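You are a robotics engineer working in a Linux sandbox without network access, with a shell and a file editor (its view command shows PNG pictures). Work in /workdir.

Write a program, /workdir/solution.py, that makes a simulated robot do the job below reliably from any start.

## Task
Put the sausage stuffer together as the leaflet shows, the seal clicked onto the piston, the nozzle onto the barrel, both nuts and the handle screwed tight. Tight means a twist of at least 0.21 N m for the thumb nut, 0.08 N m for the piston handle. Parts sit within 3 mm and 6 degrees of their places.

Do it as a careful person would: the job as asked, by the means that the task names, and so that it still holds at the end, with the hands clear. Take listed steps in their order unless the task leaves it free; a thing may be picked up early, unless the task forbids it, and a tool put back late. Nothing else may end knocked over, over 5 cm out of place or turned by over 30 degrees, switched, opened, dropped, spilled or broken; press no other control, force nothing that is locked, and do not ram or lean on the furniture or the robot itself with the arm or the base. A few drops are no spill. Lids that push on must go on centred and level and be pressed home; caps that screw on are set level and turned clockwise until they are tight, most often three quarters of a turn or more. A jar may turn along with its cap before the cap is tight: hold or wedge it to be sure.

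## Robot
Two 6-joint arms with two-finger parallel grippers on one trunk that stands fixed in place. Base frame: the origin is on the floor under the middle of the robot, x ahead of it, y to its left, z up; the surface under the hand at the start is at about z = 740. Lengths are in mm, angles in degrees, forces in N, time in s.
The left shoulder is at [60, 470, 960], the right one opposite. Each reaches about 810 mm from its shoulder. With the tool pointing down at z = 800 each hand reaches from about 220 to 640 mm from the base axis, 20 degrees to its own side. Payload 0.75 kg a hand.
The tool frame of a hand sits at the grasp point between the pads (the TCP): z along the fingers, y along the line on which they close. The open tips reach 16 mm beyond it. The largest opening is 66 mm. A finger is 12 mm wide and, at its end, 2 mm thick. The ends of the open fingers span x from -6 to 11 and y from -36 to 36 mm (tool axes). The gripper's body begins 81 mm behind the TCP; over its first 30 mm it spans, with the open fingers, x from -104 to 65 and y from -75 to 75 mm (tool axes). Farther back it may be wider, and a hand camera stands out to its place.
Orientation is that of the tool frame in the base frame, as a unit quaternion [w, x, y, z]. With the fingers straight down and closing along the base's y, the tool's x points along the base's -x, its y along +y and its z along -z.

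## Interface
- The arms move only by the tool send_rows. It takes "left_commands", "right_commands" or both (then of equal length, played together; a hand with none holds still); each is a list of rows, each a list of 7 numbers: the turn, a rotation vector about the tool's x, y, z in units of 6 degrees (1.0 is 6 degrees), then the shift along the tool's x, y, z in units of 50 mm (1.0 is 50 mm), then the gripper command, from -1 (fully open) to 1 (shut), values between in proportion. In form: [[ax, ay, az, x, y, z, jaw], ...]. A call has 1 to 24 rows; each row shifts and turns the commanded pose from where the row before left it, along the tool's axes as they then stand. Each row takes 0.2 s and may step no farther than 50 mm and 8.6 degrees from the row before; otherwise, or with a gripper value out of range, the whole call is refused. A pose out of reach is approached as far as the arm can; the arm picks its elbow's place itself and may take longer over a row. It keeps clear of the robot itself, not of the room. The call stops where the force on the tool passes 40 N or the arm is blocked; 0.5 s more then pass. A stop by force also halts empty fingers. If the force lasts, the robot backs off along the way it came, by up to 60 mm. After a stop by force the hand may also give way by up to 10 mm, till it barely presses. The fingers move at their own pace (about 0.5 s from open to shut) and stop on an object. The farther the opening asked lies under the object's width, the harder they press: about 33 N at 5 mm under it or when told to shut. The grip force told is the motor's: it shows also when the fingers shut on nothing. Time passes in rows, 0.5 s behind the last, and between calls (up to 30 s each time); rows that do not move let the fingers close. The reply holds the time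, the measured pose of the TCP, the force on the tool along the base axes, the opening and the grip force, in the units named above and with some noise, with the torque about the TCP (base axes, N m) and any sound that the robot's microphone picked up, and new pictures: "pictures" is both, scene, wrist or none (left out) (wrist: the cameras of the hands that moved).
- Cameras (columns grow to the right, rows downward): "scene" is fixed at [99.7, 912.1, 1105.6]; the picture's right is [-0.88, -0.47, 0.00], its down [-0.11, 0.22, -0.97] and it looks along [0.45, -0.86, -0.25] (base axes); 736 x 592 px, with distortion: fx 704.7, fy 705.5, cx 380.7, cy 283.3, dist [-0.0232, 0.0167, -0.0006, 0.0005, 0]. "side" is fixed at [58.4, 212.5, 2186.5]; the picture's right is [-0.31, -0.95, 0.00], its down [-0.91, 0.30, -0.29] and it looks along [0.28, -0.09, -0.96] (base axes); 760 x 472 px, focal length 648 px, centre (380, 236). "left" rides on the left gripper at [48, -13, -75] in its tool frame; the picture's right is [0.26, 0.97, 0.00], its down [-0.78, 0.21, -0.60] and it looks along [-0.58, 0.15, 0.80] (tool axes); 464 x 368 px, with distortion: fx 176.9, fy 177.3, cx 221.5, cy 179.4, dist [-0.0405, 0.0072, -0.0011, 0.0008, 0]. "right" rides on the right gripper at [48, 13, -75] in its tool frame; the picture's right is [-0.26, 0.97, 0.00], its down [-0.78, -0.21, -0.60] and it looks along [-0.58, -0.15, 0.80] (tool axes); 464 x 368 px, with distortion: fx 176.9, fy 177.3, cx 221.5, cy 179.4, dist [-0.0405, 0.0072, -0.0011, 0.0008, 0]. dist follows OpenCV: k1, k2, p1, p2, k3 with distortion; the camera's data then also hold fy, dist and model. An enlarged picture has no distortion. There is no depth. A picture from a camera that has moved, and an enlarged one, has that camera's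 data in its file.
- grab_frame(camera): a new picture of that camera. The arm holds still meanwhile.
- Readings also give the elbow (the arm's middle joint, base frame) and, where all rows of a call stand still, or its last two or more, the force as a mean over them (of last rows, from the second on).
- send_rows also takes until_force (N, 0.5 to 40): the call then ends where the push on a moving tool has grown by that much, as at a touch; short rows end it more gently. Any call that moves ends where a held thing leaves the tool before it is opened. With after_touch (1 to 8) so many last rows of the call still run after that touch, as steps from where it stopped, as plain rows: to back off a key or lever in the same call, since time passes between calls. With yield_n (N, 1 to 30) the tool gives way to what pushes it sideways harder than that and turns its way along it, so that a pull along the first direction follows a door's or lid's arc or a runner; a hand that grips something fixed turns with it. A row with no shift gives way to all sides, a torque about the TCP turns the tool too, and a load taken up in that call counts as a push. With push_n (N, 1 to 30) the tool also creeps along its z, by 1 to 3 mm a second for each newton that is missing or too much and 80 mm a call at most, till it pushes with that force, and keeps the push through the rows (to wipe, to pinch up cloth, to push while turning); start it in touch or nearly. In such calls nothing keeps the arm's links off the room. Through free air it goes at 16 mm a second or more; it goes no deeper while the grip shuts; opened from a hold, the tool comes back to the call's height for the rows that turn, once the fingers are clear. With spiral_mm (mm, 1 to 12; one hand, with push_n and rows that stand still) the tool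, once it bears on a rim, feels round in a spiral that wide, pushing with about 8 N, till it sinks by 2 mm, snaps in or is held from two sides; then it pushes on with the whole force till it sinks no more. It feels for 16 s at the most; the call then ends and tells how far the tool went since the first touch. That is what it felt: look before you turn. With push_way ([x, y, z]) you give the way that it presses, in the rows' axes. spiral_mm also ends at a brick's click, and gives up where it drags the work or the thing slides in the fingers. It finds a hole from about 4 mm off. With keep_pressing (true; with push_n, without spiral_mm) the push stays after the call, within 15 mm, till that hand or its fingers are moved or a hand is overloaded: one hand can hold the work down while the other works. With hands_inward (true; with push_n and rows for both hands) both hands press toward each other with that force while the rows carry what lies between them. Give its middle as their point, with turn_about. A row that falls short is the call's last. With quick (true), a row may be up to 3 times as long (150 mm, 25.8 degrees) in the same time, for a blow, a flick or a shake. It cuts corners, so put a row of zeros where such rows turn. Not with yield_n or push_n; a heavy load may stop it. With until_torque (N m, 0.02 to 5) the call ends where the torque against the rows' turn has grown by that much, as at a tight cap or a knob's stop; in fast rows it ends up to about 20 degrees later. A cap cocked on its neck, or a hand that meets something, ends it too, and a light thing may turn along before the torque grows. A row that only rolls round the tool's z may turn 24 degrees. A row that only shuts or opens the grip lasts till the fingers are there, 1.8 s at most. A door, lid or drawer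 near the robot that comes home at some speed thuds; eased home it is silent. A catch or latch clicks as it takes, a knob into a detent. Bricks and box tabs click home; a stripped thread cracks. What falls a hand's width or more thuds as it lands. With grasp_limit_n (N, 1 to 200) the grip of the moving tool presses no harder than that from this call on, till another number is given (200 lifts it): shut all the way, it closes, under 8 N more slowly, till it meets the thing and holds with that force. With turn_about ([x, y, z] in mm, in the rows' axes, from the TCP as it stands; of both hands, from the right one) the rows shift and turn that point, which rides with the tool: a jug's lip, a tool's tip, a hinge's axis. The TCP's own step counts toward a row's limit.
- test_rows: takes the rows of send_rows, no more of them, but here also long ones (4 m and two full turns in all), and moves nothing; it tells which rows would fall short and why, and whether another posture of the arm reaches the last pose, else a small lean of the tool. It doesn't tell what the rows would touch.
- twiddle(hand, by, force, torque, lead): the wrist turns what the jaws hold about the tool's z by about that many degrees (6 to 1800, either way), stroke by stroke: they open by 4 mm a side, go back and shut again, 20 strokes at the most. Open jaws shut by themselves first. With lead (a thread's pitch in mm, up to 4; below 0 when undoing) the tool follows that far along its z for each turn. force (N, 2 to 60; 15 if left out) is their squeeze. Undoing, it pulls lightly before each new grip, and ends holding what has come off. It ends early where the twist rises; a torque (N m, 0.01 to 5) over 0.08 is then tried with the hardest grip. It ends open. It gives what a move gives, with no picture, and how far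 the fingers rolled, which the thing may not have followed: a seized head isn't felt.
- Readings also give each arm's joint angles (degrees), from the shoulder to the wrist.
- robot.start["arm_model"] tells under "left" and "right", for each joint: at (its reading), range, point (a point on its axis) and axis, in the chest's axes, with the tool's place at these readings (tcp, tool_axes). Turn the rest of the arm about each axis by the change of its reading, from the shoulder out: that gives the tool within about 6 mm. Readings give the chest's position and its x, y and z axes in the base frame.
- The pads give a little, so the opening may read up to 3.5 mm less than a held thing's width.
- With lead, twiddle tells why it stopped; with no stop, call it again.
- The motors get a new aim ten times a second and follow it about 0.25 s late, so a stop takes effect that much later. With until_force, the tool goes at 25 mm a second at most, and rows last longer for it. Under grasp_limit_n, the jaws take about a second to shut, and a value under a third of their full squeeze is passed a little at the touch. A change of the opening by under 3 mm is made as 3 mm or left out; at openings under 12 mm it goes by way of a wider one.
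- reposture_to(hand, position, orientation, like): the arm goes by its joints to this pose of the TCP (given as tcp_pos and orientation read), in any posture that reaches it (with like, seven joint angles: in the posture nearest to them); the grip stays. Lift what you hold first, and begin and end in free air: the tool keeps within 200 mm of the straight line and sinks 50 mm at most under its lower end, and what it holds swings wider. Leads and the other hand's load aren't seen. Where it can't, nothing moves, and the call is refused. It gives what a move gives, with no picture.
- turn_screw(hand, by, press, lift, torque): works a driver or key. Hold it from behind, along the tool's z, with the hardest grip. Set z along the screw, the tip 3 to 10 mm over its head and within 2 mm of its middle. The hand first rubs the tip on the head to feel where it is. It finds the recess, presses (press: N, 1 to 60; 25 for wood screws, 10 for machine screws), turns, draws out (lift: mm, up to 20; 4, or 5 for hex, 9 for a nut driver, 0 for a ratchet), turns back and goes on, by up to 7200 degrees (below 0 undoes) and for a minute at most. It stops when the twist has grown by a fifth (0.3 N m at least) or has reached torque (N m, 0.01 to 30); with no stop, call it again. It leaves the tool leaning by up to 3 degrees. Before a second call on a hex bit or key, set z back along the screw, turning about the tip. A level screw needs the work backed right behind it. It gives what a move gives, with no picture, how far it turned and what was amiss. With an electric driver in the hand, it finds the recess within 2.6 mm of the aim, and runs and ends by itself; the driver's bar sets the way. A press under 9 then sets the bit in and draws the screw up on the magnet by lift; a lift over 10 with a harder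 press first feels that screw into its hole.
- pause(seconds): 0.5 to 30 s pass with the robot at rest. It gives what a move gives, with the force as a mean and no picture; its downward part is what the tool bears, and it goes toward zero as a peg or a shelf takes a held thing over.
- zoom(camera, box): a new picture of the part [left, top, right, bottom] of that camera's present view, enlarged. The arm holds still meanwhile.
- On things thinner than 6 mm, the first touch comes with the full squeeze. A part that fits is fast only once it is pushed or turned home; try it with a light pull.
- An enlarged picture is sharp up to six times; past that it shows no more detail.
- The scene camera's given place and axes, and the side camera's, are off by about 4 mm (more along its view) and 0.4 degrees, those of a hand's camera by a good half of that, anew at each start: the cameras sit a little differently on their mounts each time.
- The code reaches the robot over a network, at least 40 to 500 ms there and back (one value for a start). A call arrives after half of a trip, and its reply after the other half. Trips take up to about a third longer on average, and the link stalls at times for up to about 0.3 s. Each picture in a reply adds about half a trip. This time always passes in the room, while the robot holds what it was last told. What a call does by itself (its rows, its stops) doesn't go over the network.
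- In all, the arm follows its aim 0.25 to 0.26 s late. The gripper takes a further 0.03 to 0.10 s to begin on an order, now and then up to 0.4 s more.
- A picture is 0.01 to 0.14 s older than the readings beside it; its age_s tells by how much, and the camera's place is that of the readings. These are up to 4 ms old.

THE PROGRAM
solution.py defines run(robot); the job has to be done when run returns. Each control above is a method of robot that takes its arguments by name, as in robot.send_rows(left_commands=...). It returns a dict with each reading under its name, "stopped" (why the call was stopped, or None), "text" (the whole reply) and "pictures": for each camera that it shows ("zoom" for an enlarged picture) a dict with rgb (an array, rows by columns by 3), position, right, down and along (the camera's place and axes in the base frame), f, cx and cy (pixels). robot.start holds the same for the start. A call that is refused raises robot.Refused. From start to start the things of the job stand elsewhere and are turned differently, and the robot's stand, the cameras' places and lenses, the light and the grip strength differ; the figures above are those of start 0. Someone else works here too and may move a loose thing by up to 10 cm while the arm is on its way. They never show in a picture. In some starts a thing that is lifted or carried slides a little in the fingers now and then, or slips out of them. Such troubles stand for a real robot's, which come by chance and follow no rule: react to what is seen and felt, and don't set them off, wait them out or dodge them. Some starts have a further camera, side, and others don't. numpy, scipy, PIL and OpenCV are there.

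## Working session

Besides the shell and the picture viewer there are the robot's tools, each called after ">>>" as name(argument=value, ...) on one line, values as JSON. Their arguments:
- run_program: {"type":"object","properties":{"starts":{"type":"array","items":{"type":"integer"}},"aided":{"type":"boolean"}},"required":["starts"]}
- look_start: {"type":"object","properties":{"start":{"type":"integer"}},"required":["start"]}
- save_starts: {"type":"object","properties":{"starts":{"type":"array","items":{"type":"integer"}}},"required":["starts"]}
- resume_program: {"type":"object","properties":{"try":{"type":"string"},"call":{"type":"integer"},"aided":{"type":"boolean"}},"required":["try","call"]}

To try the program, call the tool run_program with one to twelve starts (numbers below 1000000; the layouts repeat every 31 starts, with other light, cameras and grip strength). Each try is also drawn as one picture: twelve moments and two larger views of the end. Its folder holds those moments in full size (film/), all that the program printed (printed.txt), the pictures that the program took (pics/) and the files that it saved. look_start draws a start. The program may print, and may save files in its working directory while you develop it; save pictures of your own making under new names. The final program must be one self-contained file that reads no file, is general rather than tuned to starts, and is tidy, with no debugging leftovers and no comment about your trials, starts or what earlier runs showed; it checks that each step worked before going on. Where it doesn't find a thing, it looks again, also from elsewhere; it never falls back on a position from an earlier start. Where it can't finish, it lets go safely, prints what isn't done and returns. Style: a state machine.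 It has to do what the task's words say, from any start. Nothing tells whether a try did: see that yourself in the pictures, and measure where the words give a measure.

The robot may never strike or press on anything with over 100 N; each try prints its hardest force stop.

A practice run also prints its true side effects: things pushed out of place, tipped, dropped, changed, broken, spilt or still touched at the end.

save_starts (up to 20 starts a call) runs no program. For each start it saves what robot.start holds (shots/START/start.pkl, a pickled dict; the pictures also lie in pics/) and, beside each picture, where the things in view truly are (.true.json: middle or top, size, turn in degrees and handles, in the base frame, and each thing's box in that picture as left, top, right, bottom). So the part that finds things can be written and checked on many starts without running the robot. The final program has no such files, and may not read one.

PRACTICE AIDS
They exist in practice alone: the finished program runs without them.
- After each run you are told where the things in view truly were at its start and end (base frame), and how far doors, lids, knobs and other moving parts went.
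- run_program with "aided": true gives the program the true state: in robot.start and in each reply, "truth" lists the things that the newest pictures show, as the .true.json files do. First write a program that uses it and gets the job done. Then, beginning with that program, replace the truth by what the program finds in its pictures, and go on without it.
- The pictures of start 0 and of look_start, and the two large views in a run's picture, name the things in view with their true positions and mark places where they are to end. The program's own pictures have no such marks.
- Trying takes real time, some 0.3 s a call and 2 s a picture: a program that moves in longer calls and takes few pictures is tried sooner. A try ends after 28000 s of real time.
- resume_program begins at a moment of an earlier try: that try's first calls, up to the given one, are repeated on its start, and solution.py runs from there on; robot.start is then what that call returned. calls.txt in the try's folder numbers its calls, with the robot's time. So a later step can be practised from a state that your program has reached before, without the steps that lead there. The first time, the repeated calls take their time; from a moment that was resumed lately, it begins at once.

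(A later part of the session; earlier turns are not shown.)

>>> run_program(starts=[2013,2014,2015,2016,2017,2018,2019,2020,2021,2022,2023,2012])

```text
start 2013: the program ran to its end; ended at 398 s after 315 calls; force stops 0; side effects: none; picture: runs/067_start2013/film.png
truly, at the start (base frame, mm): stuffer base middle [510.0, -179.0, 826.0], turned 101.0 degrees; stuffer barrel middle [558.0, 172.0, 799.0], turned -90.0 degrees; stuffer piston middle [587.0, -505.0, 836.0], turned 8.0 degrees; guide bridge middle [484.0, -496.0, 751.0], turned -82.0 degrees; sausage nozzle middle [437.0, 37.0, 764.0], turned -90.0 degrees; piston seal middle [550.0, -415.0, 750.0], turned 103.0 degrees; thumb nut middle [384.0, 264.0, 751.0], turned -89.0 degrees; thumb nut middle [377.0, -484.0, 754.0], turned 83.0 degrees; piston handle middle [324.0, -344.0, 755.0], turned -78.0 degrees; parts tray middle [495.0, 112.0, 752.0], turned -90.0 degrees; parts tray middle [498.0, -493.0, 745.0], turned -82.0 degrees
truly, at the end (base frame, mm): stuffer base middle [446.0, -233.0, 826.0], turned 153.0 degrees; stuffer barrel middle [453.0, -219.0, 814.0], turned 153.0 degrees; stuffer piston middle [588.0, -506.0, 836.0], turned 9.0 degrees; guide bridge middle [484.0, -496.0, 751.0], turned -82.0 degrees; sausage nozzle middle [492.0, -140.0, 781.0], turned 153.0 degrees; piston seal middle [592.0, -507.0, 765.0], turned 125.0 degrees; thumb nut middle [384.0, 264.0, 751.0], turned -89.0 degrees; thumb nut middle [377.0, -484.0, 754.0], turned 83.0 degrees; piston handle middle [324.0, -344.0, 755.0], turned -78.0 degrees; parts tray middle [498.0, -493.0, 745.0], turned -82.0 degrees
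SURVEY
BASE
BASE
BARREL
NOZZLE
SEAL
trouble: the seal is not on the piston
RECOVER
SEAL
trouble: the seal can't be lifted off the piston's head
RECOVER
SEAL
trouble: the seal can't be lifted off the piston's head
RECOVER
SEAL
trouble: the seal can't be lifted off the piston's head
RECOVER
SEAL
trouble: the seal can't be lifted off the piston's head
RECOVER
SEAL
trouble: the seal can't be lifted off the piston's head
RECOVER
SEAL
trouble: the seal can't be lifted off the piston's head
GIVE UP
not done: seal, piston, bridge, first nut, second nut, handle

start 2014: the program ran to its end; ended at 1506 s after 899 calls; force stops 9, the hardest at 56 N; side effects: none; picture: runs/067_start2014/film.png
truly, at the start (base frame, mm): stuffer base middle [441.0, 105.0, 826.0], turned 2.0 degrees; stuffer barrel middle [463.0, 575.0, 799.0], turned -82.0 degrees; stuffer piston middle [450.0, -257.0, 836.0], turned -22.0 degrees; guide bridge middle [323.0, -195.0, 751.0], turned -101.0 degrees; sausage nozzle middle [361.0, 425.0, 764.0], turned -82.0 degrees; piston seal middle [485.0, -150.0, 750.0], turned -96.0 degrees; thumb nut middle [540.0, 500.0, 754.0], turned 144.0 degrees; thumb nut middle [406.0, -77.0, 754.0], turned 169.0 degrees; piston handle middle [246.0, -243.0, 759.0], turned -113.0 degrees; parts tray middle [408.0, 507.0, 752.0], turned -82.0 degrees; parts tray middle [395.0, -201.0, 745.0], turned -96.0 degrees; leaflet middle [756.0, 445.0, 873.0], turned -99.0 degrees; oregano shaker middle [645.0, -101.0, 786.0], turned -90.0 degrees; fennel shaker middle [645.0, -177.0, 786.0], turned -90.0 degrees; parmesan shaker middle [645.0, -253.0, 786.0], turned -90.0 degrees; checked napkin middle [711.0, 101.0, 764.0], its own corners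 [[616.0, 87.0, 741.0], [667.0, 184.0, 740.0], [750.0, 171.0, 741.0], [738.0, -30.0, 743.0]], 24% lying open
truly, at the end (base frame, mm): stuffer base middle [288.0, 115.0, 826.0], turned 93.0 degrees; stuffer barrel middle [305.0, 116.0, 814.0], turned 92.0 degrees; stuffer piston middle [287.0, 115.0, 855.0], turned 175.0 degrees; guide bridge middle [288.0, 115.0, 897.0], turned 93.0 degrees; sausage nozzle middle [393.0, 118.0, 781.0], turned 92.0 degrees; piston seal middle [287.0, 115.0, 777.0], turned -111.0 degrees; thumb nut middle [285.0, 190.0, 914.0], turned -172.0 degrees; thumb nut middle [291.0, 40.0, 914.0], turned -12.0 degrees; piston handle middle [287.0, 115.0, 953.0], turned 85.0 degrees; parts tray middle [408.0, 507.0, 752.0], turned -82.0 degrees; parts tray middle [394.0, -201.0, 745.0], turned -96.0 degrees; chili shaker middle [645.0, -329.0, 786.0], turned -90.0 degrees
SURVEY
BASE
BASE
BASE
BASE
BASE
BASE
BASE
BARREL
NOZZLE
SEAL
PISTON
BRIDGE
NUT
NUT
HANDLE
CHECK
the stuffer is together

start 2015: the program ran to its end; ended at 1248 s after 785 calls; force stops 0; side effects: none; picture: runs/067_start2015/film.png
truly, at the start (base frame, mm): stuffer base middle [444.0, -3.0, 826.0], turned 101.0 degrees; stuffer barrel middle [538.0, 398.0, 799.0], turned -94.0 degrees; stuffer piston middle [511.0, -388.0, 836.0], turned -87.0 degrees; guide bridge middle [409.0, -332.0, 751.0], turned -87.0 degrees; sausage nozzle middle [408.0, 272.0, 764.0], turned -94.0 degrees; piston seal middle [492.0, -255.0, 750.0], turned -122.0 degrees; thumb nut middle [444.0, 362.0, 754.0], turned -37.0 degrees; thumb nut middle [316.0, -336.0, 754.0], turned 141.0 degrees; piston handle middle [302.0, -153.0, 755.0], turned 72.0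 degrees; parts tray middle [471.0, 343.0, 752.0], turned -94.0 degrees; parts tray middle [424.0, -331.0, 745.0], turned -87.0 degrees; leaflet middle [767.0, 308.0, 873.0], turned -87.0 degrees
truly, at the end (base frame, mm): stuffer base middle [373.0, -43.0, 826.0], turned 129.0 degrees; stuffer barrel middle [386.0, -33.0, 814.0], turned 128.0 degrees; stuffer piston middle [373.0, -44.0, 855.0], turned 146.0 degrees; guide bridge middle [373.0, -44.0, 897.0], turned -51.0 degrees; sausage nozzle middle [456.0, 21.0, 781.0], turned 128.0 degrees; piston seal middle [373.0, -44.0, 777.0], turned 99.0 degrees; thumb nut middle [326.0, 16.0, 914.0], turned 64.0 degrees; thumb nut middle [420.0, -101.0, 914.0], turned -75.0 degrees; piston handle middle [373.0, -44.0, 953.0], turned 36.0 degrees; parts tray middle [424.0, -331.0, 745.0], turned -87.0 degrees; parts tray middle [471.0, 343.0, 752.0], turned -94.0 degrees
SURVEY
BASE
BASE
BASE
BARREL
NOZZLE
SEAL
PISTON
BRIDGE
NUT
NUT
HANDLE
CHECK
the stuffer is together

start 2016: the program ran to its end; ended at 1086 s after 748 calls; force stops 0; side effects: none; picture: runs/067_start2016/film.png
truly, at the start (base frame, mm): stuffer base middle [452.0, 14.0, 826.0], turned 113.0 degrees; stuffer barrel middle [491.0, 368.0, 799.0], turned -92.0 degrees; stuffer piston middle [538.0, -381.0, 836.0], turned -78.0 degrees; guide bridge middle [454.0, -372.0, 751.0], turned 94.0 degrees; sausage nozzle middle [365.0, 237.0, 764.0], turned -92.0 degrees; piston seal middle [513.0, -263.0, 750.0], turned -78.0 degrees; thumb nut middle [295.0, 340.0, 754.0], turned 41.0 degrees; thumb nut middle [372.0, -300.0, 754.0], turned -78.0 degrees; piston handle middle [346.0, -382.0, 759.0], turned -14.0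 degrees; parts tray middle [442.0, -340.0, 745.0], turned -78.0 degrees; oregano shaker middle [695.0, -251.0, 786.0], turned -90.0 degrees; fennel shaker middle [695.0, -327.0, 786.0], turned -90.0 degrees; parmesan shaker middle [695.0, -403.0, 786.0], turned -90.0 degrees; parts tray middle [426.0, 310.0, 752.0], turned -92.0 degrees; parts tray middle [695.0, -365.0, 745.0], turned -90.0 degrees; checked napkin middle [761.0, -49.0, 764.0], its own corners [[666.0, -63.0, 741.0], [717.0, 34.0, 740.0], [800.0, 21.0, 741.0], [788.0, -180.0, 743.0]], 24% lying open
truly, at the end (base frame, mm): stuffer base middle [386.0, -37.0, 826.0], turned 133.0 degrees; stuffer barrel middle [398.0, -26.0, 814.0], turned 132.0 degrees; stuffer piston middle [385.0, -38.0, 855.0], turned -168.0 degrees; guide bridge middle [386.0, -38.0, 897.0], turned -47.0 degrees; sausage nozzle middle [463.0, 33.0, 781.0], turned 132.0 degrees; piston seal middle [385.0, -38.0, 777.0], turned -32.0 degrees; thumb nut middle [334.0, 18.0, 914.0], turned 106.0 degrees; thumb nut middle [437.0, -92.0, 914.0], turned 48.0 degrees; piston handle middle [386.0, -38.0, 953.0], turned 62.0 degrees; parts tray middle [442.0, -340.0, 745.0], turned -78.0 degrees; parts tray middle [426.0, 309.0, 752.0], turned -92.0 degrees
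SURVEY
BASE
BASE
BASE
BARREL
NOZZLE
SEAL
PISTON
BRIDGE
NUT
NUT
HANDLE
CHECK
the stuffer is together

start 2017: the program ran to its end; ended at 1102 s after 700 calls; force stops 0; side effects: none; picture: runs/067_start2017/film.png
truly, at the start (base frame, mm): stuffer base middle [434.0, -30.0, 826.0], turned -78.0 degrees; stuffer barrel middle [403.0, 366.0, 799.0], turned -91.0 degrees; stuffer piston middle [404.0, -450.0, 836.0], turned -90.0 degrees; guide bridge middle [304.0, -389.0, 751.0], turned -90.0 degrees; sausage nozzle middle [278.0, 234.0, 764.0], turned -91.0 degrees; piston seal middle [386.0, -308.0, 750.0], turned -141.0 degrees; thumb nut middle [235.0, 353.0, 754.0], turned -106.0 degrees; thumb nut middle [245.0, -439.0, 754.0], turned -101.0 degrees; piston handle middle [299.0, -187.0, 755.0], turned -100.0 degrees; parts tray middle [338.0, 308.0, 752.0], turned -91.0 degrees; oregano shaker middle [595.0, -301.0, 786.0], turned -90.0 degrees; parts tray middle [319.0, -389.0, 745.0], turned -90.0 degrees; fennel shaker middle [595.0, -377.0, 786.0], turned -90.0 degrees; checked napkin middle [661.0, -99.0, 764.0], its own corners [[566.0, -113.0, 741.0], [617.0, -16.0, 740.0], [700.0, -29.0, 741.0], [688.0, -230.0, 743.0]], 24% lying open; parmesan shaker middle [595.0, -453.0, 786.0], turned -90.0 degrees; parts tray middle [595.0, -415.0, 745.0], turned -90.0 degrees
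truly, at the end (base frame, mm): stuffer base middle [393.0, -45.0, 826.0], turned -64.0 degrees; stuffer barrel middle [378.0, -53.0, 814.0], turned -66.0 degrees; stuffer piston middle [393.0, -46.0, 855.0], turned -151.0 degrees; guide bridge middle [393.0, -45.0, 897.0], turned 116.0 degrees; sausage nozzle middle [298.0, -89.0, 781.0], turned -66.0 degrees; piston seal middle [393.0, -46.0, 777.0], turned -65.0 degrees; thumb nut middle [361.0, 22.0, 914.0], turned -48.0 degrees; thumb nut middle [426.0, -113.0, 914.0], turned 52.0 degrees; piston handle middle [393.0, -46.0, 953.0], turned -21.0 degrees; parts tray middle [319.0, -389.0, 745.0], turned -90.0 degrees; parts tray middle [338.0, 309.0, 752.0], turned -91.0 degrees; parmesan shaker middle [595.0, -453.0, 786.0], turned -90.0 degrees; fennel shaker middle [595.0, -377.0, 786.0], turned -90.0 degrees; chili shaker middle [595.0, -529.0, 786.0], turned -90.0 degrees; oregano shaker middle [595.0, -301.0, 786.0], turned -90.0 degrees; parts tray middle [595.0, -415.0, 745.0], turned -90.0 degrees
SURVEY
BASE
BASE
BASE
BARREL
NOZZLE
SEAL
PISTON
BRIDGE
NUT
NUT
HANDLE
CHECK
the stuffer is together

start 2018: the program ran to its end; ended at 1129 s after 731 calls; force stops 0; side effects: none; picture: runs/067_start2018/film.png
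truly, at the start (base frame, mm): stuffer base middle [501.0, -191.0, 826.0], turned -80.0 degrees; stuffer barrel middle [538.0, 195.0, 799.0], turned -94.0 degrees; stuffer piston middle [508.0, -588.0, 836.0], turned -94.0 degrees; guide bridge middle [368.0, -551.0, 751.0], turned -5.0 degrees; sausage nozzle middle [407.0, 70.0, 764.0], turned -94.0 degrees; piston seal middle [516.0, -468.0, 750.0], turned -94.0 degrees; thumb nut middle [358.0, 250.0, 754.0], turned -75.0 degrees; thumb nut middle [348.0, -338.0, 750.0], turned -131.0 degrees; piston handle middle [321.0, -440.0, 759.0], turned 79.0 degrees; parts tray middle [471.0, 140.0, 752.0], turned -94.0 degrees; parts tray middle [427.0, -522.0, 745.0], turned -94.0 degrees
truly, at the end (base frame, mm): stuffer base middle [497.0, -191.0, 826.0], turned -78.0 degrees; stuffer barrel middle [480.0, -194.0, 814.0], turned -79.0 degrees; stuffer piston middle [496.0, -191.0, 855.0], turned 162.0 degrees; guide bridge middle [497.0, -190.0, 897.0], turned 101.0 degrees; sausage nozzle middle [394.0, -210.0, 781.0], turned -80.0 degrees; piston seal middle [496.0, -191.0, 777.0], turned -39.0 degrees; thumb nut middle [512.0, -264.0, 914.0], turned 38.0 degrees; thumb nut middle [482.0, -117.0, 914.0], turned -6.0 degrees; piston handle middle [496.0, -191.0, 953.0], turned 53.0 degrees; parts tray middle [427.0, -522.0, 745.0], turned -94.0 degrees
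SURVEY
BASE
BARREL
NOZZLE
SEAL
PISTON
BRIDGE
NUT
NUT
HANDLE
CHECK
the stuffer is together

start 2019: the program ran to its end; ended at 1356 s after 900 calls; force stops 0; side effects: none; picture: runs/067_start2019/film.png
truly, at the start (base frame, mm): stuffer base middle [515.0, 10.0, 826.0], turned -90.0 degrees; stuffer barrel middle [505.0, 384.0, 799.0], turned -98.0 degrees; stuffer piston middle [495.0, -401.0, 836.0], turned -90.0 degrees; guide bridge middle [338.0, -357.0, 751.0], turned -105.0 degrees; sausage nozzle middle [366.0, 267.0, 764.0], turned -98.0 degrees; piston seal middle [527.0, -264.0, 750.0], turned -91.0 degrees; thumb nut middle [340.0, 322.0, 754.0], turned 103.0 degrees; thumb nut middle [510.0, -197.0, 754.0], turned 172.0 degrees; piston handle middle [293.0, -130.0, 755.0], turned 118.0 degrees; parts tray middle [434.0, 333.0, 752.0], turned -98.0 degrees; parts tray middle [441.0, -322.0, 745.0], turned -91.0 degrees
truly, at the end (base frame, mm): stuffer base middle [396.0, 39.0, 826.0], turned -95.0 degrees; stuffer barrel middle [380.0, 41.0, 814.0], turned -97.0 degrees; stuffer piston middle [396.0, 39.0, 855.0], turned 20.0 degrees; guide bridge middle [397.0, 40.0, 897.0], turned 85.0 degrees; sausage nozzle middle [292.0, 51.0, 781.0], turned -97.0 degrees; piston seal middle [396.0, 39.0, 777.0], turned -154.0 degrees; thumb nut middle [403.0, 114.0, 914.0], turned 140.0 degrees; thumb nut middle [389.0, -35.0, 914.0], turned -60.0 degrees; piston handle middle [396.0, 39.0, 953.0], turned 10.0 degrees; parts tray middle [434.0, 333.0, 752.0], turned -98.0 degrees; parts tray middle [441.0, -322.0, 745.0], turned -91.0 degrees
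SURVEY
BASE
BASE
BASE
trouble: the base is not where it was drawn to
RECOVER
BASE
BASE
BARREL
NOZZLE
SEAL
trouble: the seal slipped out of the right hand
RECOVER
SEAL
trouble: the seal is not where it was
RECOVER
SEAL
PISTON
BRIDGE
NUT
NUT
HANDLE
CHECK
the stuffer is together

start 2020: the program ran to its end; ended at 1302 s after 760 calls; force stops 0; side effects: none; picture: runs/067_start2020/film.png
truly, at the start (base frame, mm): stuffer base middle [507.0, -9.0, 826.0], turned -75.0 degrees; stuffer barrel middle [499.0, 391.0, 799.0], turned -88.0 degrees; stuffer piston middle [529.0, -420.0, 836.0], turned -153.0 degrees; guide bridge middle [433.0, -312.0, 751.0], turned -95.0 degrees; sausage nozzle middle [383.0, 252.0, 764.0], turned -88.0 degrees; piston seal middle [523.0, -294.0, 750.0], turned -117.0 degrees; thumb nut middle [513.0, 277.0, 754.0], turned 97.0 degrees; thumb nut middle [374.0, -348.0, 754.0], turned -82.0 degrees; piston handle middle [308.0, -297.0, 759.0], turned -114.0 degrees; parts tray middle [448.0, -314.0, 745.0], turned -95.0 degrees; parts tray middle [438.0, 329.0, 752.0], turned -88.0 degrees; oregano shaker middle [695.0, -251.0, 786.0], turned -90.0 degrees
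truly, at the end (base frame, mm): stuffer base middle [396.0, -54.0, 826.0], turned -71.0 degrees; stuffer barrel middle [380.0, -59.0, 814.0], turned -72.0 degrees; stuffer piston middle [397.0, -55.0, 855.0], turned 154.0 degrees; guide bridge middle [396.0, -54.0, 897.0], turned -71.0 degrees; sausage nozzle middle [296.0, -86.0, 781.0], turned -72.0 degrees; piston seal middle [397.0, -54.0, 777.0], turned -153.0 degrees; thumb nut middle [371.0, 17.0, 914.0], turned -115.0 degrees; thumb nut middle [421.0, -125.0, 914.0], turned 31.0 degrees; piston handle middle [397.0, -55.0, 953.0], turned -116.0 degrees; parts tray middle [438.0, 329.0, 752.0], turned -88.0 degrees; parts tray middle [448.0, -314.0, 745.0], turned -95.0 degrees
SURVEY
BASE
BASE
BASE
BARREL
trouble: the barrel slipped out of the left hand
RECOVER
BASE
BARREL
NOZZLE
SEAL
PISTON
BRIDGE
NUT
NUT
HANDLE
CHECK
the stuffer is together

start 2021: the program ran to its end; ended at 1026 s after 720 calls; force stops 0; side effects: none; picture: runs/067_start2021/film.png
truly, at the start (base frame, mm): stuffer base middle [414.0, -97.0, 826.0], turned -170.0 degrees; stuffer barrel middle [397.0, 238.0, 799.0], turned -96.0 degrees; stuffer piston middle [402.0, -499.0, 836.0], turned 40.0 degrees; guide bridge middle [323.0, -436.0, 751.0], turned -97.0 degrees; sausage nozzle middle [263.0, 117.0, 764.0], turned -96.0 degrees; piston seal middle [420.0, -351.0, 750.0], turned -115.0 degrees; thumb nut middle [253.0, 199.0, 754.0], turned 5.0 degrees; thumb nut middle [246.0, -473.0, 754.0], turned -139.0 degrees; piston handle middle [238.0, -337.0, 759.0], turned -92.0 degrees; parts tray middle [328.0, 185.0, 752.0], turned -96.0 degrees; parts tray middle [338.0, -438.0, 745.0], turned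 -97.0 degrees; leaflet middle [681.0, 129.0, 873.0], turned -87.0 degrees; oregano shaker middle [595.0, -401.0, 786.0], turned -90.0 degrees; fennel shaker middle [595.0, -477.0, 786.0], turned -90.0 degrees; checked napkin middle [661.0, -199.0, 764.0], its own corners [[566.0, -213.0, 741.0], [617.0, -116.0, 740.0], [700.0, -129.0, 741.0], [688.0, -330.0, 743.0]], 24% lying open; parmesan shaker middle [595.0, -553.0, 786.0], turned -90.0 degrees
truly, at the end (base frame, mm): stuffer base middle [331.0, -48.0, 826.0], turned 160.0 degrees; stuffer barrel middle [337.0, -32.0, 814.0], turned 159.0 degrees; stuffer piston middle [331.0, -49.0, 855.0], turned -92.0 degrees; guide bridge middle [331.0, -48.0, 897.0], turned 160.0 degrees; sausage nozzle middle [369.0, 50.0, 781.0], turned 159.0 degrees; piston seal middle [331.0, -49.0, 777.0], turned -97.0 degrees; thumb nut middle [261.0, -22.0, 914.0], turned 54.0 degrees; thumb nut middle [402.0, -73.0, 914.0], turned 35.0 degrees; piston handle middle [331.0, -49.0, 953.0], turned 179.0 degrees; parts tray middle [338.0, -438.0, 745.0], turned -97.0 degrees; oregano shaker middle [595.0, -401.0, 786.0], turned -90.0 degrees; fennel shaker middle [595.0, -477.0, 786.0], turned -90.0 degrees; parts tray middle [328.0, 185.0, 752.0], turned -96.0 degrees; parmesan shaker middle [595.0, -553.0, 786.0], turned -90.0 degrees; parts tray middle [595.0, -515.0, 745.0], turned -90.0 degrees
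SURVEY
BASE
BASE
BARREL
NOZZLE
SEAL
PISTON
BRIDGE
NUT
NUT
HANDLE
CHECK
the stuffer is together

start 2022: the program ran to its end; ended at 1129 s after 714 calls; force stops 0; side effects: none; picture: runs/067_start2022/film.png
truly, at the start (base frame, mm): stuffer base middle [440.0, -4.0, 826.0], turned 69.0 degrees; stuffer barrel middle [514.0, 374.0, 799.0], turned -92.0 degrees; stuffer piston middle [513.0, -374.0, 836.0], turned -90.0 degrees; guide bridge middle [412.0, -315.0, 751.0], turned -90.0 degrees; sausage nozzle middle [388.0, 243.0, 764.0], turned -92.0 degrees; piston seal middle [511.0, -254.0, 750.0], turned -90.0 degrees; thumb nut middle [331.0, 405.0, 754.0], turned 178.0 degrees; thumb nut middle [327.0, -430.0, 754.0], turned -138.0 degrees; piston handle middle [316.0, -198.0, 759.0], turned -65.0 degrees; parts tray middle [427.0, -315.0, 745.0], turned -90.0 degrees; parts tray middle [448.0, 316.0, 752.0], turned -92.0 degrees
truly, at the end (base frame, mm): stuffer base middle [371.0, -31.0, 826.0], turned 113.0 degrees; stuffer barrel middle [386.0, -24.0, 814.0], turned 112.0 degrees; stuffer piston middle [371.0, -31.0, 855.0], turned 88.0 degrees; guide bridge middle [371.0, -31.0, 897.0], turned -67.0 degrees; sausage nozzle middle [468.0, 9.0, 781.0], turned 112.0 degrees; piston seal middle [371.0, -31.0, 777.0], turned 66.0 degrees; thumb nut middle [342.0, 38.0, 914.0], turned -133.0 degrees; thumb nut middle [401.0, -99.0, 914.0], turned 111.0 degrees; piston handle middle [371.0, -31.0, 953.0], turned 158.0 degrees; parts tray middle [427.0, -315.0, 745.0], turned -90.0 degrees; parts tray middle [448.0, 316.0, 752.0], turned -92.0 degrees
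SURVEY
BASE
BASE
BASE
BARREL
NOZZLE
SEAL
PISTON
BRIDGE
NUT
NUT
HANDLE
CHECK
the stuffer is together

start 2023: the program ran to its end; ended at 1099 s after 786 calls; force stops 0; side effects: none; picture: runs/067_start2023/film.png
truly, at the start (base frame, mm): stuffer base middle [524.0, -51.0, 826.0], turned -113.0 degrees; stuffer barrel middle [531.0, 359.0, 799.0], turned -89.0 degrees; stuffer piston middle [311.0, -457.0, 836.0], turned 140.0 degrees; guide bridge middle [435.0, -393.0, 751.0], turned -104.0 degrees; sausage nozzle middle [413.0, 222.0, 764.0], turned -89.0 degrees; piston seal middle [538.0, -337.0, 750.0], turned 177.0 degrees; thumb nut middle [555.0, 285.0, 754.0], turned 92.0 degrees; thumb nut middle [318.0, -326.0, 754.0], turned 57.0 degrees; piston handle middle [414.0, -289.0, 759.0], turned -109.0 degrees; parts tray middle [450.0, -397.0, 745.0], turned -104.0 degrees; oregano shaker middle [695.0, -301.0, 786.0], turned -90.0 degrees; fennel shaker middle [695.0, -377.0, 786.0], turned -90.0 degrees; parmesan shaker middle [695.0, -453.0, 786.0], turned -90.0 degrees; parts tray middle [695.0, -415.0, 745.0], turned -90.0 degrees; parts tray middle [470.0, 298.0, 752.0], turned -89.0 degrees; checked napkin middle [761.0, -99.0, 764.0], its own corners [[666.0, -113.0, 741.0], [717.0, -15.0, 740.0], [800.0, -29.0, 741.0], [788.0, -229.0, 743.0]], 24% lying open
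truly, at the end (base frame, mm): stuffer base middle [396.0, -59.0, 826.0], turned -60.0 degrees; stuffer barrel middle [381.0, -67.0, 814.0], turned -61.0 degrees; stuffer piston middle [396.0, -59.0, 855.0], turned 144.0 degrees; guide bridge middle [396.0, -59.0, 897.0], turned -60.0 degrees; sausage nozzle middle [304.0, -109.0, 781.0], turned -61.0 degrees; piston seal middle [396.0, -59.0, 777.0], turned 180.0 degrees; thumb nut middle [358.0, 6.0, 914.0], turned -126.0 degrees; thumb nut middle [433.0, -124.0, 914.0], turned -144.0 degrees; piston handle middle [396.0, -59.0, 953.0], turned -126.0 degrees; parts tray middle [450.0, -397.0, 745.0], turned -104.0 degrees; parts tray middle [469.0, 298.0, 752.0], turned -89.0 degrees
SURVEY
BASE
BASE
BASE
BASE
BARREL
NOZZLE
SEAL
PISTON
BRIDGE
NUT
NUT
HANDLE
CHECK
the stuffer is together

start 2012: the program ran to its end; ended at 955 s after 542 calls; force stops 3, the hardest at 49 N; side effects: none; picture: runs/067_start2012/film.png
truly, at the start (base frame, mm): stuffer base middle [430.0, 83.0, 826.0], turned 156.0 degrees; stuffer barrel middle [511.0, 509.0, 799.0], turned -94.0 degrees; stuffer piston middle [537.0, -298.0, 836.0], turned -97.0 degrees; guide bridge middle [451.0, -229.0, 751.0], turned -86.0 degrees; sausage nozzle middle [381.0, 382.0, 764.0], turned -94.0 degrees; piston seal middle [530.0, -151.0, 750.0], turned -67.0 degrees; thumb nut middle [301.0, 416.0, 754.0], turned -10.0 degrees; thumb nut middle [327.0, -245.0, 754.0], turned 95.0 degrees; piston handle middle [351.0, -133.0, 759.0], turned -164.0 degrees; parts tray middle [444.0, 453.0, 752.0], turned -94.0 degrees; parts tray middle [466.0, -228.0, 745.0], turned -86.0 degrees; leaflet middle [803.0, 395.0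, 873.0], turned -86.0 degrees; oregano shaker middle [695.0, -151.0, 786.0], turned -90.0 degrees; fennel shaker middle [695.0, -227.0, 786.0], turned -90.0 degrees
truly, at the end (base frame, mm): stuffer base middle [351.0, 46.0, 826.0], turned 105.0 degrees; stuffer barrel middle [366.0, 50.0, 814.0], turned 106.0 degrees; stuffer piston middle [350.0, 45.0, 855.0], turned -58.0 degrees; guide bridge middle [350.0, 45.0, 897.0], turned -75.0 degrees; sausage nozzle middle [451.0, 76.0, 780.0], turned 107.0 degrees; piston seal middle [350.0, 45.0, 777.0], turned 9.0 degrees; thumb nut middle [266.0, 176.0, 754.0], turned 115.0 degrees; thumb nut middle [327.0, -245.0, 754.0], turned 95.0 degrees; piston handle middle [351.0, -133.0, 759.0], turned -164.0 degrees; parts tray middle [444.0, 453.0, 752.0], turned -94.0 degrees; parts tray middle [466.0, -228.0, 745.0], turned -86.0 degrees
SURVEY
BASE
BASE
BARREL
trouble: the barrel stops short of its seat
RECOVER
BASE
BARREL
NOZZLE
SEAL
PISTON
BRIDGE
NUT
trouble: the first nut is not on its stud
RECOVER
NUT
trouble: the first nut can't be brought to its place
RECOVER
NUT
trouble: the first nut can't be brought to its place
BASE
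NUT
trouble: the first nut can't be brought to its place
RECOVER
NUT
trouble: the first nut can't be brought to its place
BASE
NUT
trouble: the first nut can't be brought to its place
RECOVER
NUT
trouble: the first nut can't be brought to its place
GIVE UP
not done: first nut, second nut, handle
```

```bash
cd /workdir; cp final_052.py solution.py; awk '/STATE SEAL/{f=1} f' runs/067_start2013/log.txt | grep -v "nut\|handle\|bridge\|: base\|SAVED" | cut -c1-190 | head -62
```

```text
STATE SEAL clock 258 real 438
 REACH seal right cost 3.1 lean 44 (549.9 -419.8 744.0 | yaw -0.3 tilt 0.0) to (587.4 -510.7 761.1 | yaw 17.9 tilt 0.1) call 180
  pic 111 right f=602: seal 0.96 n537 s0.8 w5 0.5 -0.8 0.1 0.0 -0.1 -0.3
  pic 112 right f=453: seal 0.93 n465 s0.3 w2 0.1 0.2 -0.1 0.0 -0.0 0.0
  pic 113 right f=505: seal 0.87 n575 s1.0 w2 -0.2 -0.1 -0.2 0.0 -0.0 -0.0
  gripped tool (518.8 -414.2 765.0 | yaw 69.9 tilt 135.9) open 6.0 F [-2.6 -0.4  1.4] M [-0.02 -0.02 -0.01] call 196
  pic 114 right f=350: seal 0.85 n361 s1.4 w10 1.0 3.0 0.8 0.7 -0.2 3.0
  pic 115 right f=354: seal 0.83 n364 s0.5 w4 0.0 0.1 0.0 -0.7 0.1 0.1
  pic 116 scene f=2228: piston 1.07 n759 s1.4 w3 -3.8 1.1 1.9 0.2 0.0 -0.1
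  pic 117 right f=354: seal 0.85 n364 s0.1 w4 0.0 -0.0 -0.0 0.1 -0.1 0.0
  pic 118 scene f=3369: piston 1.05 n253 s0.7 w2 -2.8 0.2 2.0 0.0 0.0 -0.0; seal 0.93 n321 s2.7 w5 1.8 0.8 -1.3 -0.8 -1.0 -0.0
  pic 119 scene f=3369: piston 1.15 n236 s0.7 w2 -2.8 0.2 2.1 0.0 0.0 -0.0; seal 0.92 n315 s0.9 w2 1.5 0.4 -0.3 -0.0 -0.2 0.1
  lined up sd[0.7 0.3 0.5 0.2 0.2 0.7] seal h 173.5 (-0.0 -0.6 173.5 | yaw 0.2 tilt 0.4) F [-3.7  0.6 -0.4] open 6.0 call 210
  pic 120 right f=354: seal 0.87 n272 s0.6 w4 -0.2 -0.1 -0.3 0.3 0.3 -0.1
  pic 121 right f=312: piston 0.83 n358 s0.7 w3 -0.0 0.0 -0.2 0.0 0.0 0.2; seal 0.87 n240 s0.3 w2 -0.1 -0.0 0.0 0.0 0.1 0.0
  pic 122 scene f=3541: piston 1.00 n504 s0.9 w1 -4.1 0.4 3.0 0.0 -0.0 -0.0; seal 0.74 n159 s0.7 w2 0.8 0.2 -0.4 -0.2 -0.1 0.0
  pic 123 scene f=3541: piston 1.02 n435 s0.9 w1 -3.9 0.4 2.9 0.0 -0.0 -0.0; seal 0.74 n162 s1.0 w2 1.0 0.3 -0.2 -0.1 -0.2 -0.0
  lined up sd[0.3 0.3 0.3 0.4 0.3 0.7] seal h 6.4 (0.3 0.4 6.4 | yaw 0.1 tilt 0.1) F [-2.9  2.   0. ] open 6.0 call 219
  push(0,) seal h 2.8 (2.6 -0.8 2.8 | yaw -0.2 tilt 0.5) F [-1.3  0.4  1.1] open 6.0 call 220
  pic 124 right f=458: piston 0.89 n346 s0.2 w6 -0.1 -0.2 0.1 -0.0 -0.0 0.0; seal 0.96 n272 s2.9 w7 1.1 -0.1 4.6 3.9 9.5 0.1
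  pic 125 scene f=3800: piston 1.05 n562 s0.8 w2 -3.0 0.5 2.2 0.0 0.0 -0.0; seal 1.08 n495 s1.4 w3 1.9 0.3 -0.5 0.7 -0.0 -0.0
 SEAL (0.9 -0.6 14.5 | yaw -19.8 tilt 10.5)
  pic 126 right f=364: piston 0.91 n413 s0.6 w1 0.1 0.1 0.1 -0.0 0.0 -0.0; seal 0.99 n353 s0.6 w1 0.1 0.2 -0.5 0.0 -0.0 -0.0
  pic 127 right f=443: piston 1.07 n519 s0.6 w2 0.2 0.1 -0.2 -0.0 -0.0 0.0; seal 0.96 n493 s0.7 w1 0.0 0.1 -0.5 0.0 0.0 0.0
  pic 128 right f=508: piston* 0.64 n507 s0.9 w6 0.6 -1.1 0.4 -0.0 0.0 0.5; seal 0.97 n502 s3.4 w6 2.0 -1.1 5.3 6.0 9.3 -0.1
  pic 129 scene f=3800: piston 1.07 n516 s0.6 w2 -2.7 0.3 1.9 0.0 -0.0 0.0; seal 1.07 n548 s2.1 w4 1.9 0.2 -0.3 0.5 0.6 -0.0
TROUBLE SEAL Trouble('the seal is not on the piston') call 241
   at run > go > fit_seal > press_seal > see_seal
STATE RECOVER clock 349 real 603
  pic 131 right f=1044: seal 1.07 n297 s4.9 w9 3.7 -1.7 0.3 5.6 10.2 -7.8
  pic 132 right f=729: piston 0.85 n360 s0.7 w2 -0.5 1.1 1.4 -0.0 -0.0 0.0
STATE SEAL clock 361 real 628
TROUBLE SEAL NoWay("the seal can't be lifted off the piston's head") call 254
   at run > go > fit_seal > thread_seal
STATE RECOVER clock 361 real 628
  pic 138 right f=1058: seal 0.72 n313 s3.3 w8 0.4 -0.1 6.7 4.6 6.3 4.2
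  pic 139 scene f=4241: seal 1.07 n648 s2.6 w14 3.4 -1.2 -5.7 2.3 3.3 -2.1
  pic 140 right f=736: piston 0.86 n354 s0.6 w1 -0.6 0.7 1.0 -0.0 -0.0 0.0
STATE SEAL clock 367 real 655
TROUBLE SEAL NoWay("the seal can't be lifted off the piston's head") call 266
   at run > go > fit_seal > thread_seal
STATE RECOVER clock 367 real 655
  pic 146 right f=1044: seal 1.08 n295 s0.9 w2 2.4 -0.7 -1.7 -0.0 0.0 -0.0
  pic 147 right f=736: piston 0.85 n358 s0.6 w1 -0.5 0.7 1.1 -0.0 -0.0 -0.0
STATE SEAL clock 374 real 677
TROUBLE SEAL NoWay("the seal can't be lifted off the piston's head") call 277
   at run > go > fit_seal > thread_seal
STATE RECOVER clock 374 real 677
  pic 153 right f=1044: seal 1.08 n295 s0.6 w1 0.9 -0.8 -1.0 -0.0 0.0 -0.0
  pic 154 right f=736: piston 0.85 n357 s0.6 w1 -0.6 0.9 1.2 -0.0 -0.0 -0.0
STATE SEAL clock 380 real 697
TROUBLE SEAL NoWay("the seal can't be lifted off the piston's head") call 288
   at run > go > fit_seal > thread_seal
STATE RECOVER clock 380 real 697
  pic 160 right f=1059: seal 0.70 n331 s3.0 w8 0.9 -0.3 6.7 4.0 5.6 2.9
  pic 161 scene f=4222: seal 1.07 n645 s3.1 w13 3.2 -1.0 -6.2 2.8 4.1 -1.1
  pic 162 right f=736: piston 0.86 n357 s0.6 w1 -0.5 0.8 1.1 -0.0 -0.0 0.0
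STATE SEAL clock 386 real 724
TROUBLE SEAL NoWay("the seal can't be lifted off the piston's head") call 300
   at run > go > fit_seal > thread_seal
STATE RECOVER clock 386 real 724
  pic 168 right f=1044: seal 1.07 n295 s0.9 w2 2.4 -0.7 -1.9 -0.0 0.0 -0.0
```

```bash
cd /workdir && grep -n "passed its limit\|STATE\|TROUBLE\|REACH\|DRAGGED" runs/067_start2014/log.txt | cut -c1-210 | head -60
```

```text
2:STATE SURVEY clock 0 real 0
72:STATE BASE clock 51 real 101
73: REACH base left cost 0.2 lean 50 (436.4 106.2 740.0 | yaw -88.1 tilt 0.1) to (415.8 73.1 740.0 | yaw -68.7 tilt 0.0) call 34
80: DRAGGED (423.0 74.4 739.9 | yaw -72.6 tilt 0.1) planned (415.8 73.1 740.0 | yaw -68.7 tilt 0.0)
82:STATE BASE clock 96 real 171
83: REACH base left cost 1.4 lean 50 (423.0 74.4 739.9 | yaw -72.6 tilt 0.1) to (348.7 73.7 740.0 | yaw -51.8 tilt 0.0) call 52
90: DRAGGED (364.9 84.6 740.1 | yaw -47.2 tilt 0.2) planned (348.7 73.7 740.0 | yaw -51.8 tilt 0.0)
92:STATE BASE clock 139 real 232
93: REACH base left cost 0.1 lean 50 (364.9 84.6 740.1 | yaw -47.2 tilt 0.2) to (321.1 71.4 740.0 | yaw -31.2 tilt 0.0) call 72
100: DRAGGED (332.2 83.6 740.1 | yaw -30.0 tilt 0.0) planned (321.1 71.4 740.0 | yaw -31.2 tilt 0.0)
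102:STATE BASE clock 185 real 309
103: REACH base left cost 0.2 lean 50 (332.2 83.6 740.1 | yaw -30.0 tilt 0.0) to (312.7 65.2 740.0 | yaw -24.4 tilt 0.0) call 92
110: DRAGGED (315.0 69.5 740.1 | yaw -23.4 tilt 0.1) planned (312.7 65.2 740.0 | yaw -24.4 tilt 0.0)
112:STATE BASE clock 224 real 369
113: REACH base left cost 0.5 lean 50 (315.0 69.5 740.1 | yaw -23.4 tilt 0.1) to (296.8 58.0 740.0 | yaw -14.7 tilt 0.0) call 112
120: DRAGGED (302.3 65.8 740.3 | yaw -16.3 tilt 0.1) planned (296.8 58.0 740.0 | yaw -14.7 tilt 0.0)
122:STATE BASE clock 252 real 415
123: REACH base left cost 0.4 lean 50 (302.3 65.8 740.3 | yaw -16.3 tilt 0.1) to (282.4 105.2 740.0 | yaw 1.1 tilt 0.0) call 127
130: DRAGGED (282.0 109.3 740.0 | yaw 2.4 tilt 0.1) planned (282.4 105.2 740.0 | yaw 1.1 tilt 0.0)
132:STATE BASE clock 287 real 474
134:STATE BARREL clock 287 real 485
135: REACH barrel left cost 0.0 lean 0 (476.4 571.4 744.0 | yaw -172.1 tilt 0.1) to (282.0 109.3 759.0 | yaw 2.4 tilt 0.1) call 144
167:STATE NOZZLE clock 347 real 586
168: REACH nozzle left cost 2.0 lean 15 (407.6 426.0 764.0 | yaw -172.4 tilt 0.0) to (337.4 110.3 780.6 | yaw 1.9 tilt 29.8) call 180
195:STATE SEAL clock 405 real 710
196: REACH seal right cost 3.1 lean 44 (476.9 -155.7 744.0 | yaw 2.2 tilt 0.1) to (440.9 -262.5 761.1 | yaw 147.7 tilt 0.2) call 220
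225:STATE PISTON clock 547 real 996
226: REACH piston right cost 0.9 lean 40 (442.8 -264.0 744.4 | yaw 7.7 tilt 0.1) to (282.0 109.3 762.9 | yaw 33.2 tilt 0.1) call 296
248:STATE BRIDGE clock 608 real 1122
249: REACH bridge right cost 3.2 lean 30 (315.8 -200.9 743.9 | yaw -11.4 tilt 0.2) to (281.7 110.1 889.9 | yaw -177.0 tilt 0.0) call 339
284:STATE NUT clock 699 real 1339
285: REACH first nut left cost 7.2 lean 45 (536.4 493.8 744.0 | yaw -6.4 tilt 0.0) to (443.2 305.7 740.0 | yaw -78.7 tilt 0.0) call 404
294: REACH first nut left cost 1.6 lean 0 (442.7 305.5 740.0 | yaw -78.6 tilt 0.0) to (279.7 184.8 903.9 | yaw -37.5 tilt 0.1) call 426
342:STATE NUT clock 915 real 1788
343: REACH second nut right cost 8.3 lean 0 (400.0 -83.5 744.0 | yaw 18.4 tilt 0.0) to (316.5 -31.8 740.0 | yaw 98.8 tilt 0.0) call 536
351:  call 557 send_rows stopped in row 4 (right hand): the force on the tool passed its limit at 56 N (the readings are from after the stop); the commanded pose is now the measured one stopped in row 4 (right 
352:  call 558 send_rows stopped in row 4 (right hand): the force on the tool passed its limit at 52 N (the readings are from after the stop); the commanded pose is now the measured one stopped in row 4 (right 
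353:  call 559 send_rows stopped in row 4 (right hand): the force on the tool passed its limit at 54 N (the readings are from after the stop); the commanded pose is now the measured one stopped in row 4 (right 
354:  call 560 send_rows stopped in row 4 (right hand): the force on the tool passed its limit at 47 N (the readings are from after the stop); the commanded pose is now the measured one stopped in row 4 (right 
355:  call 561 send_rows stopped in row 3 (right hand): the force on the tool passed its limit at 46 N (the readings are from after the stop); the commanded pose is now the measured one stopped in row 3 (right 
356:  call 562 send_rows stopped in row 4 (right hand): the force on the tool passed its limit at 49 N (the readings are from after the stop); the commanded pose is now the measured one stopped in row 4 (right 
357:  call 563 send_rows stopped in row 4 (right hand): the force on the tool passed its limit at 48 N (the readings are from after the stop); the commanded pose is now the measured one stopped in row 4 (right 
358:  call 564 send_rows stopped in row 4 (right hand): the force on the tool passed its limit at 52 N (the readings are from after the stop); the commanded pose is now the measured one stopped in row 4 (right 
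359:  call 565 send_rows stopped in row 6 (right hand): the force on the tool passed its limit at 43 N (the readings are from after the stop); the commanded pose is now the measured one stopped in row 6 (right 
361: REACH second nut right cost 7.0 lean 15 (318.1 -33.1 740.0 | yaw 87.8 tilt 0.1) to (384.9 31.0 740.0 | yaw 146.4 tilt 0.0) call 569
370: REACH second nut left cost 1.6 lean 0 (384.8 32.2 740.0 | yaw 146.3 tilt 0.0) to (285.8 34.8 903.9 | yaw 162.5 tilt 0.0) call 595
418:STATE HANDLE clock 1194 real 2447
419: REACH handle right cost 7.8 lean 33 (239.2 -248.3 744.0 | yaw 67.3 tilt 0.1) to (333.4 -26.6 740.0 | yaw -22.7 tilt 0.0) call 708
428: REACH handle left cost 0.2 lean 0 (332.6 -25.5 740.0 | yaw -22.9 tilt 0.0) to (282.0 108.7 937.9 | yaw -126.8 tilt 0.2) call 732
487:STATE CHECK clock 1459 real 2963
```

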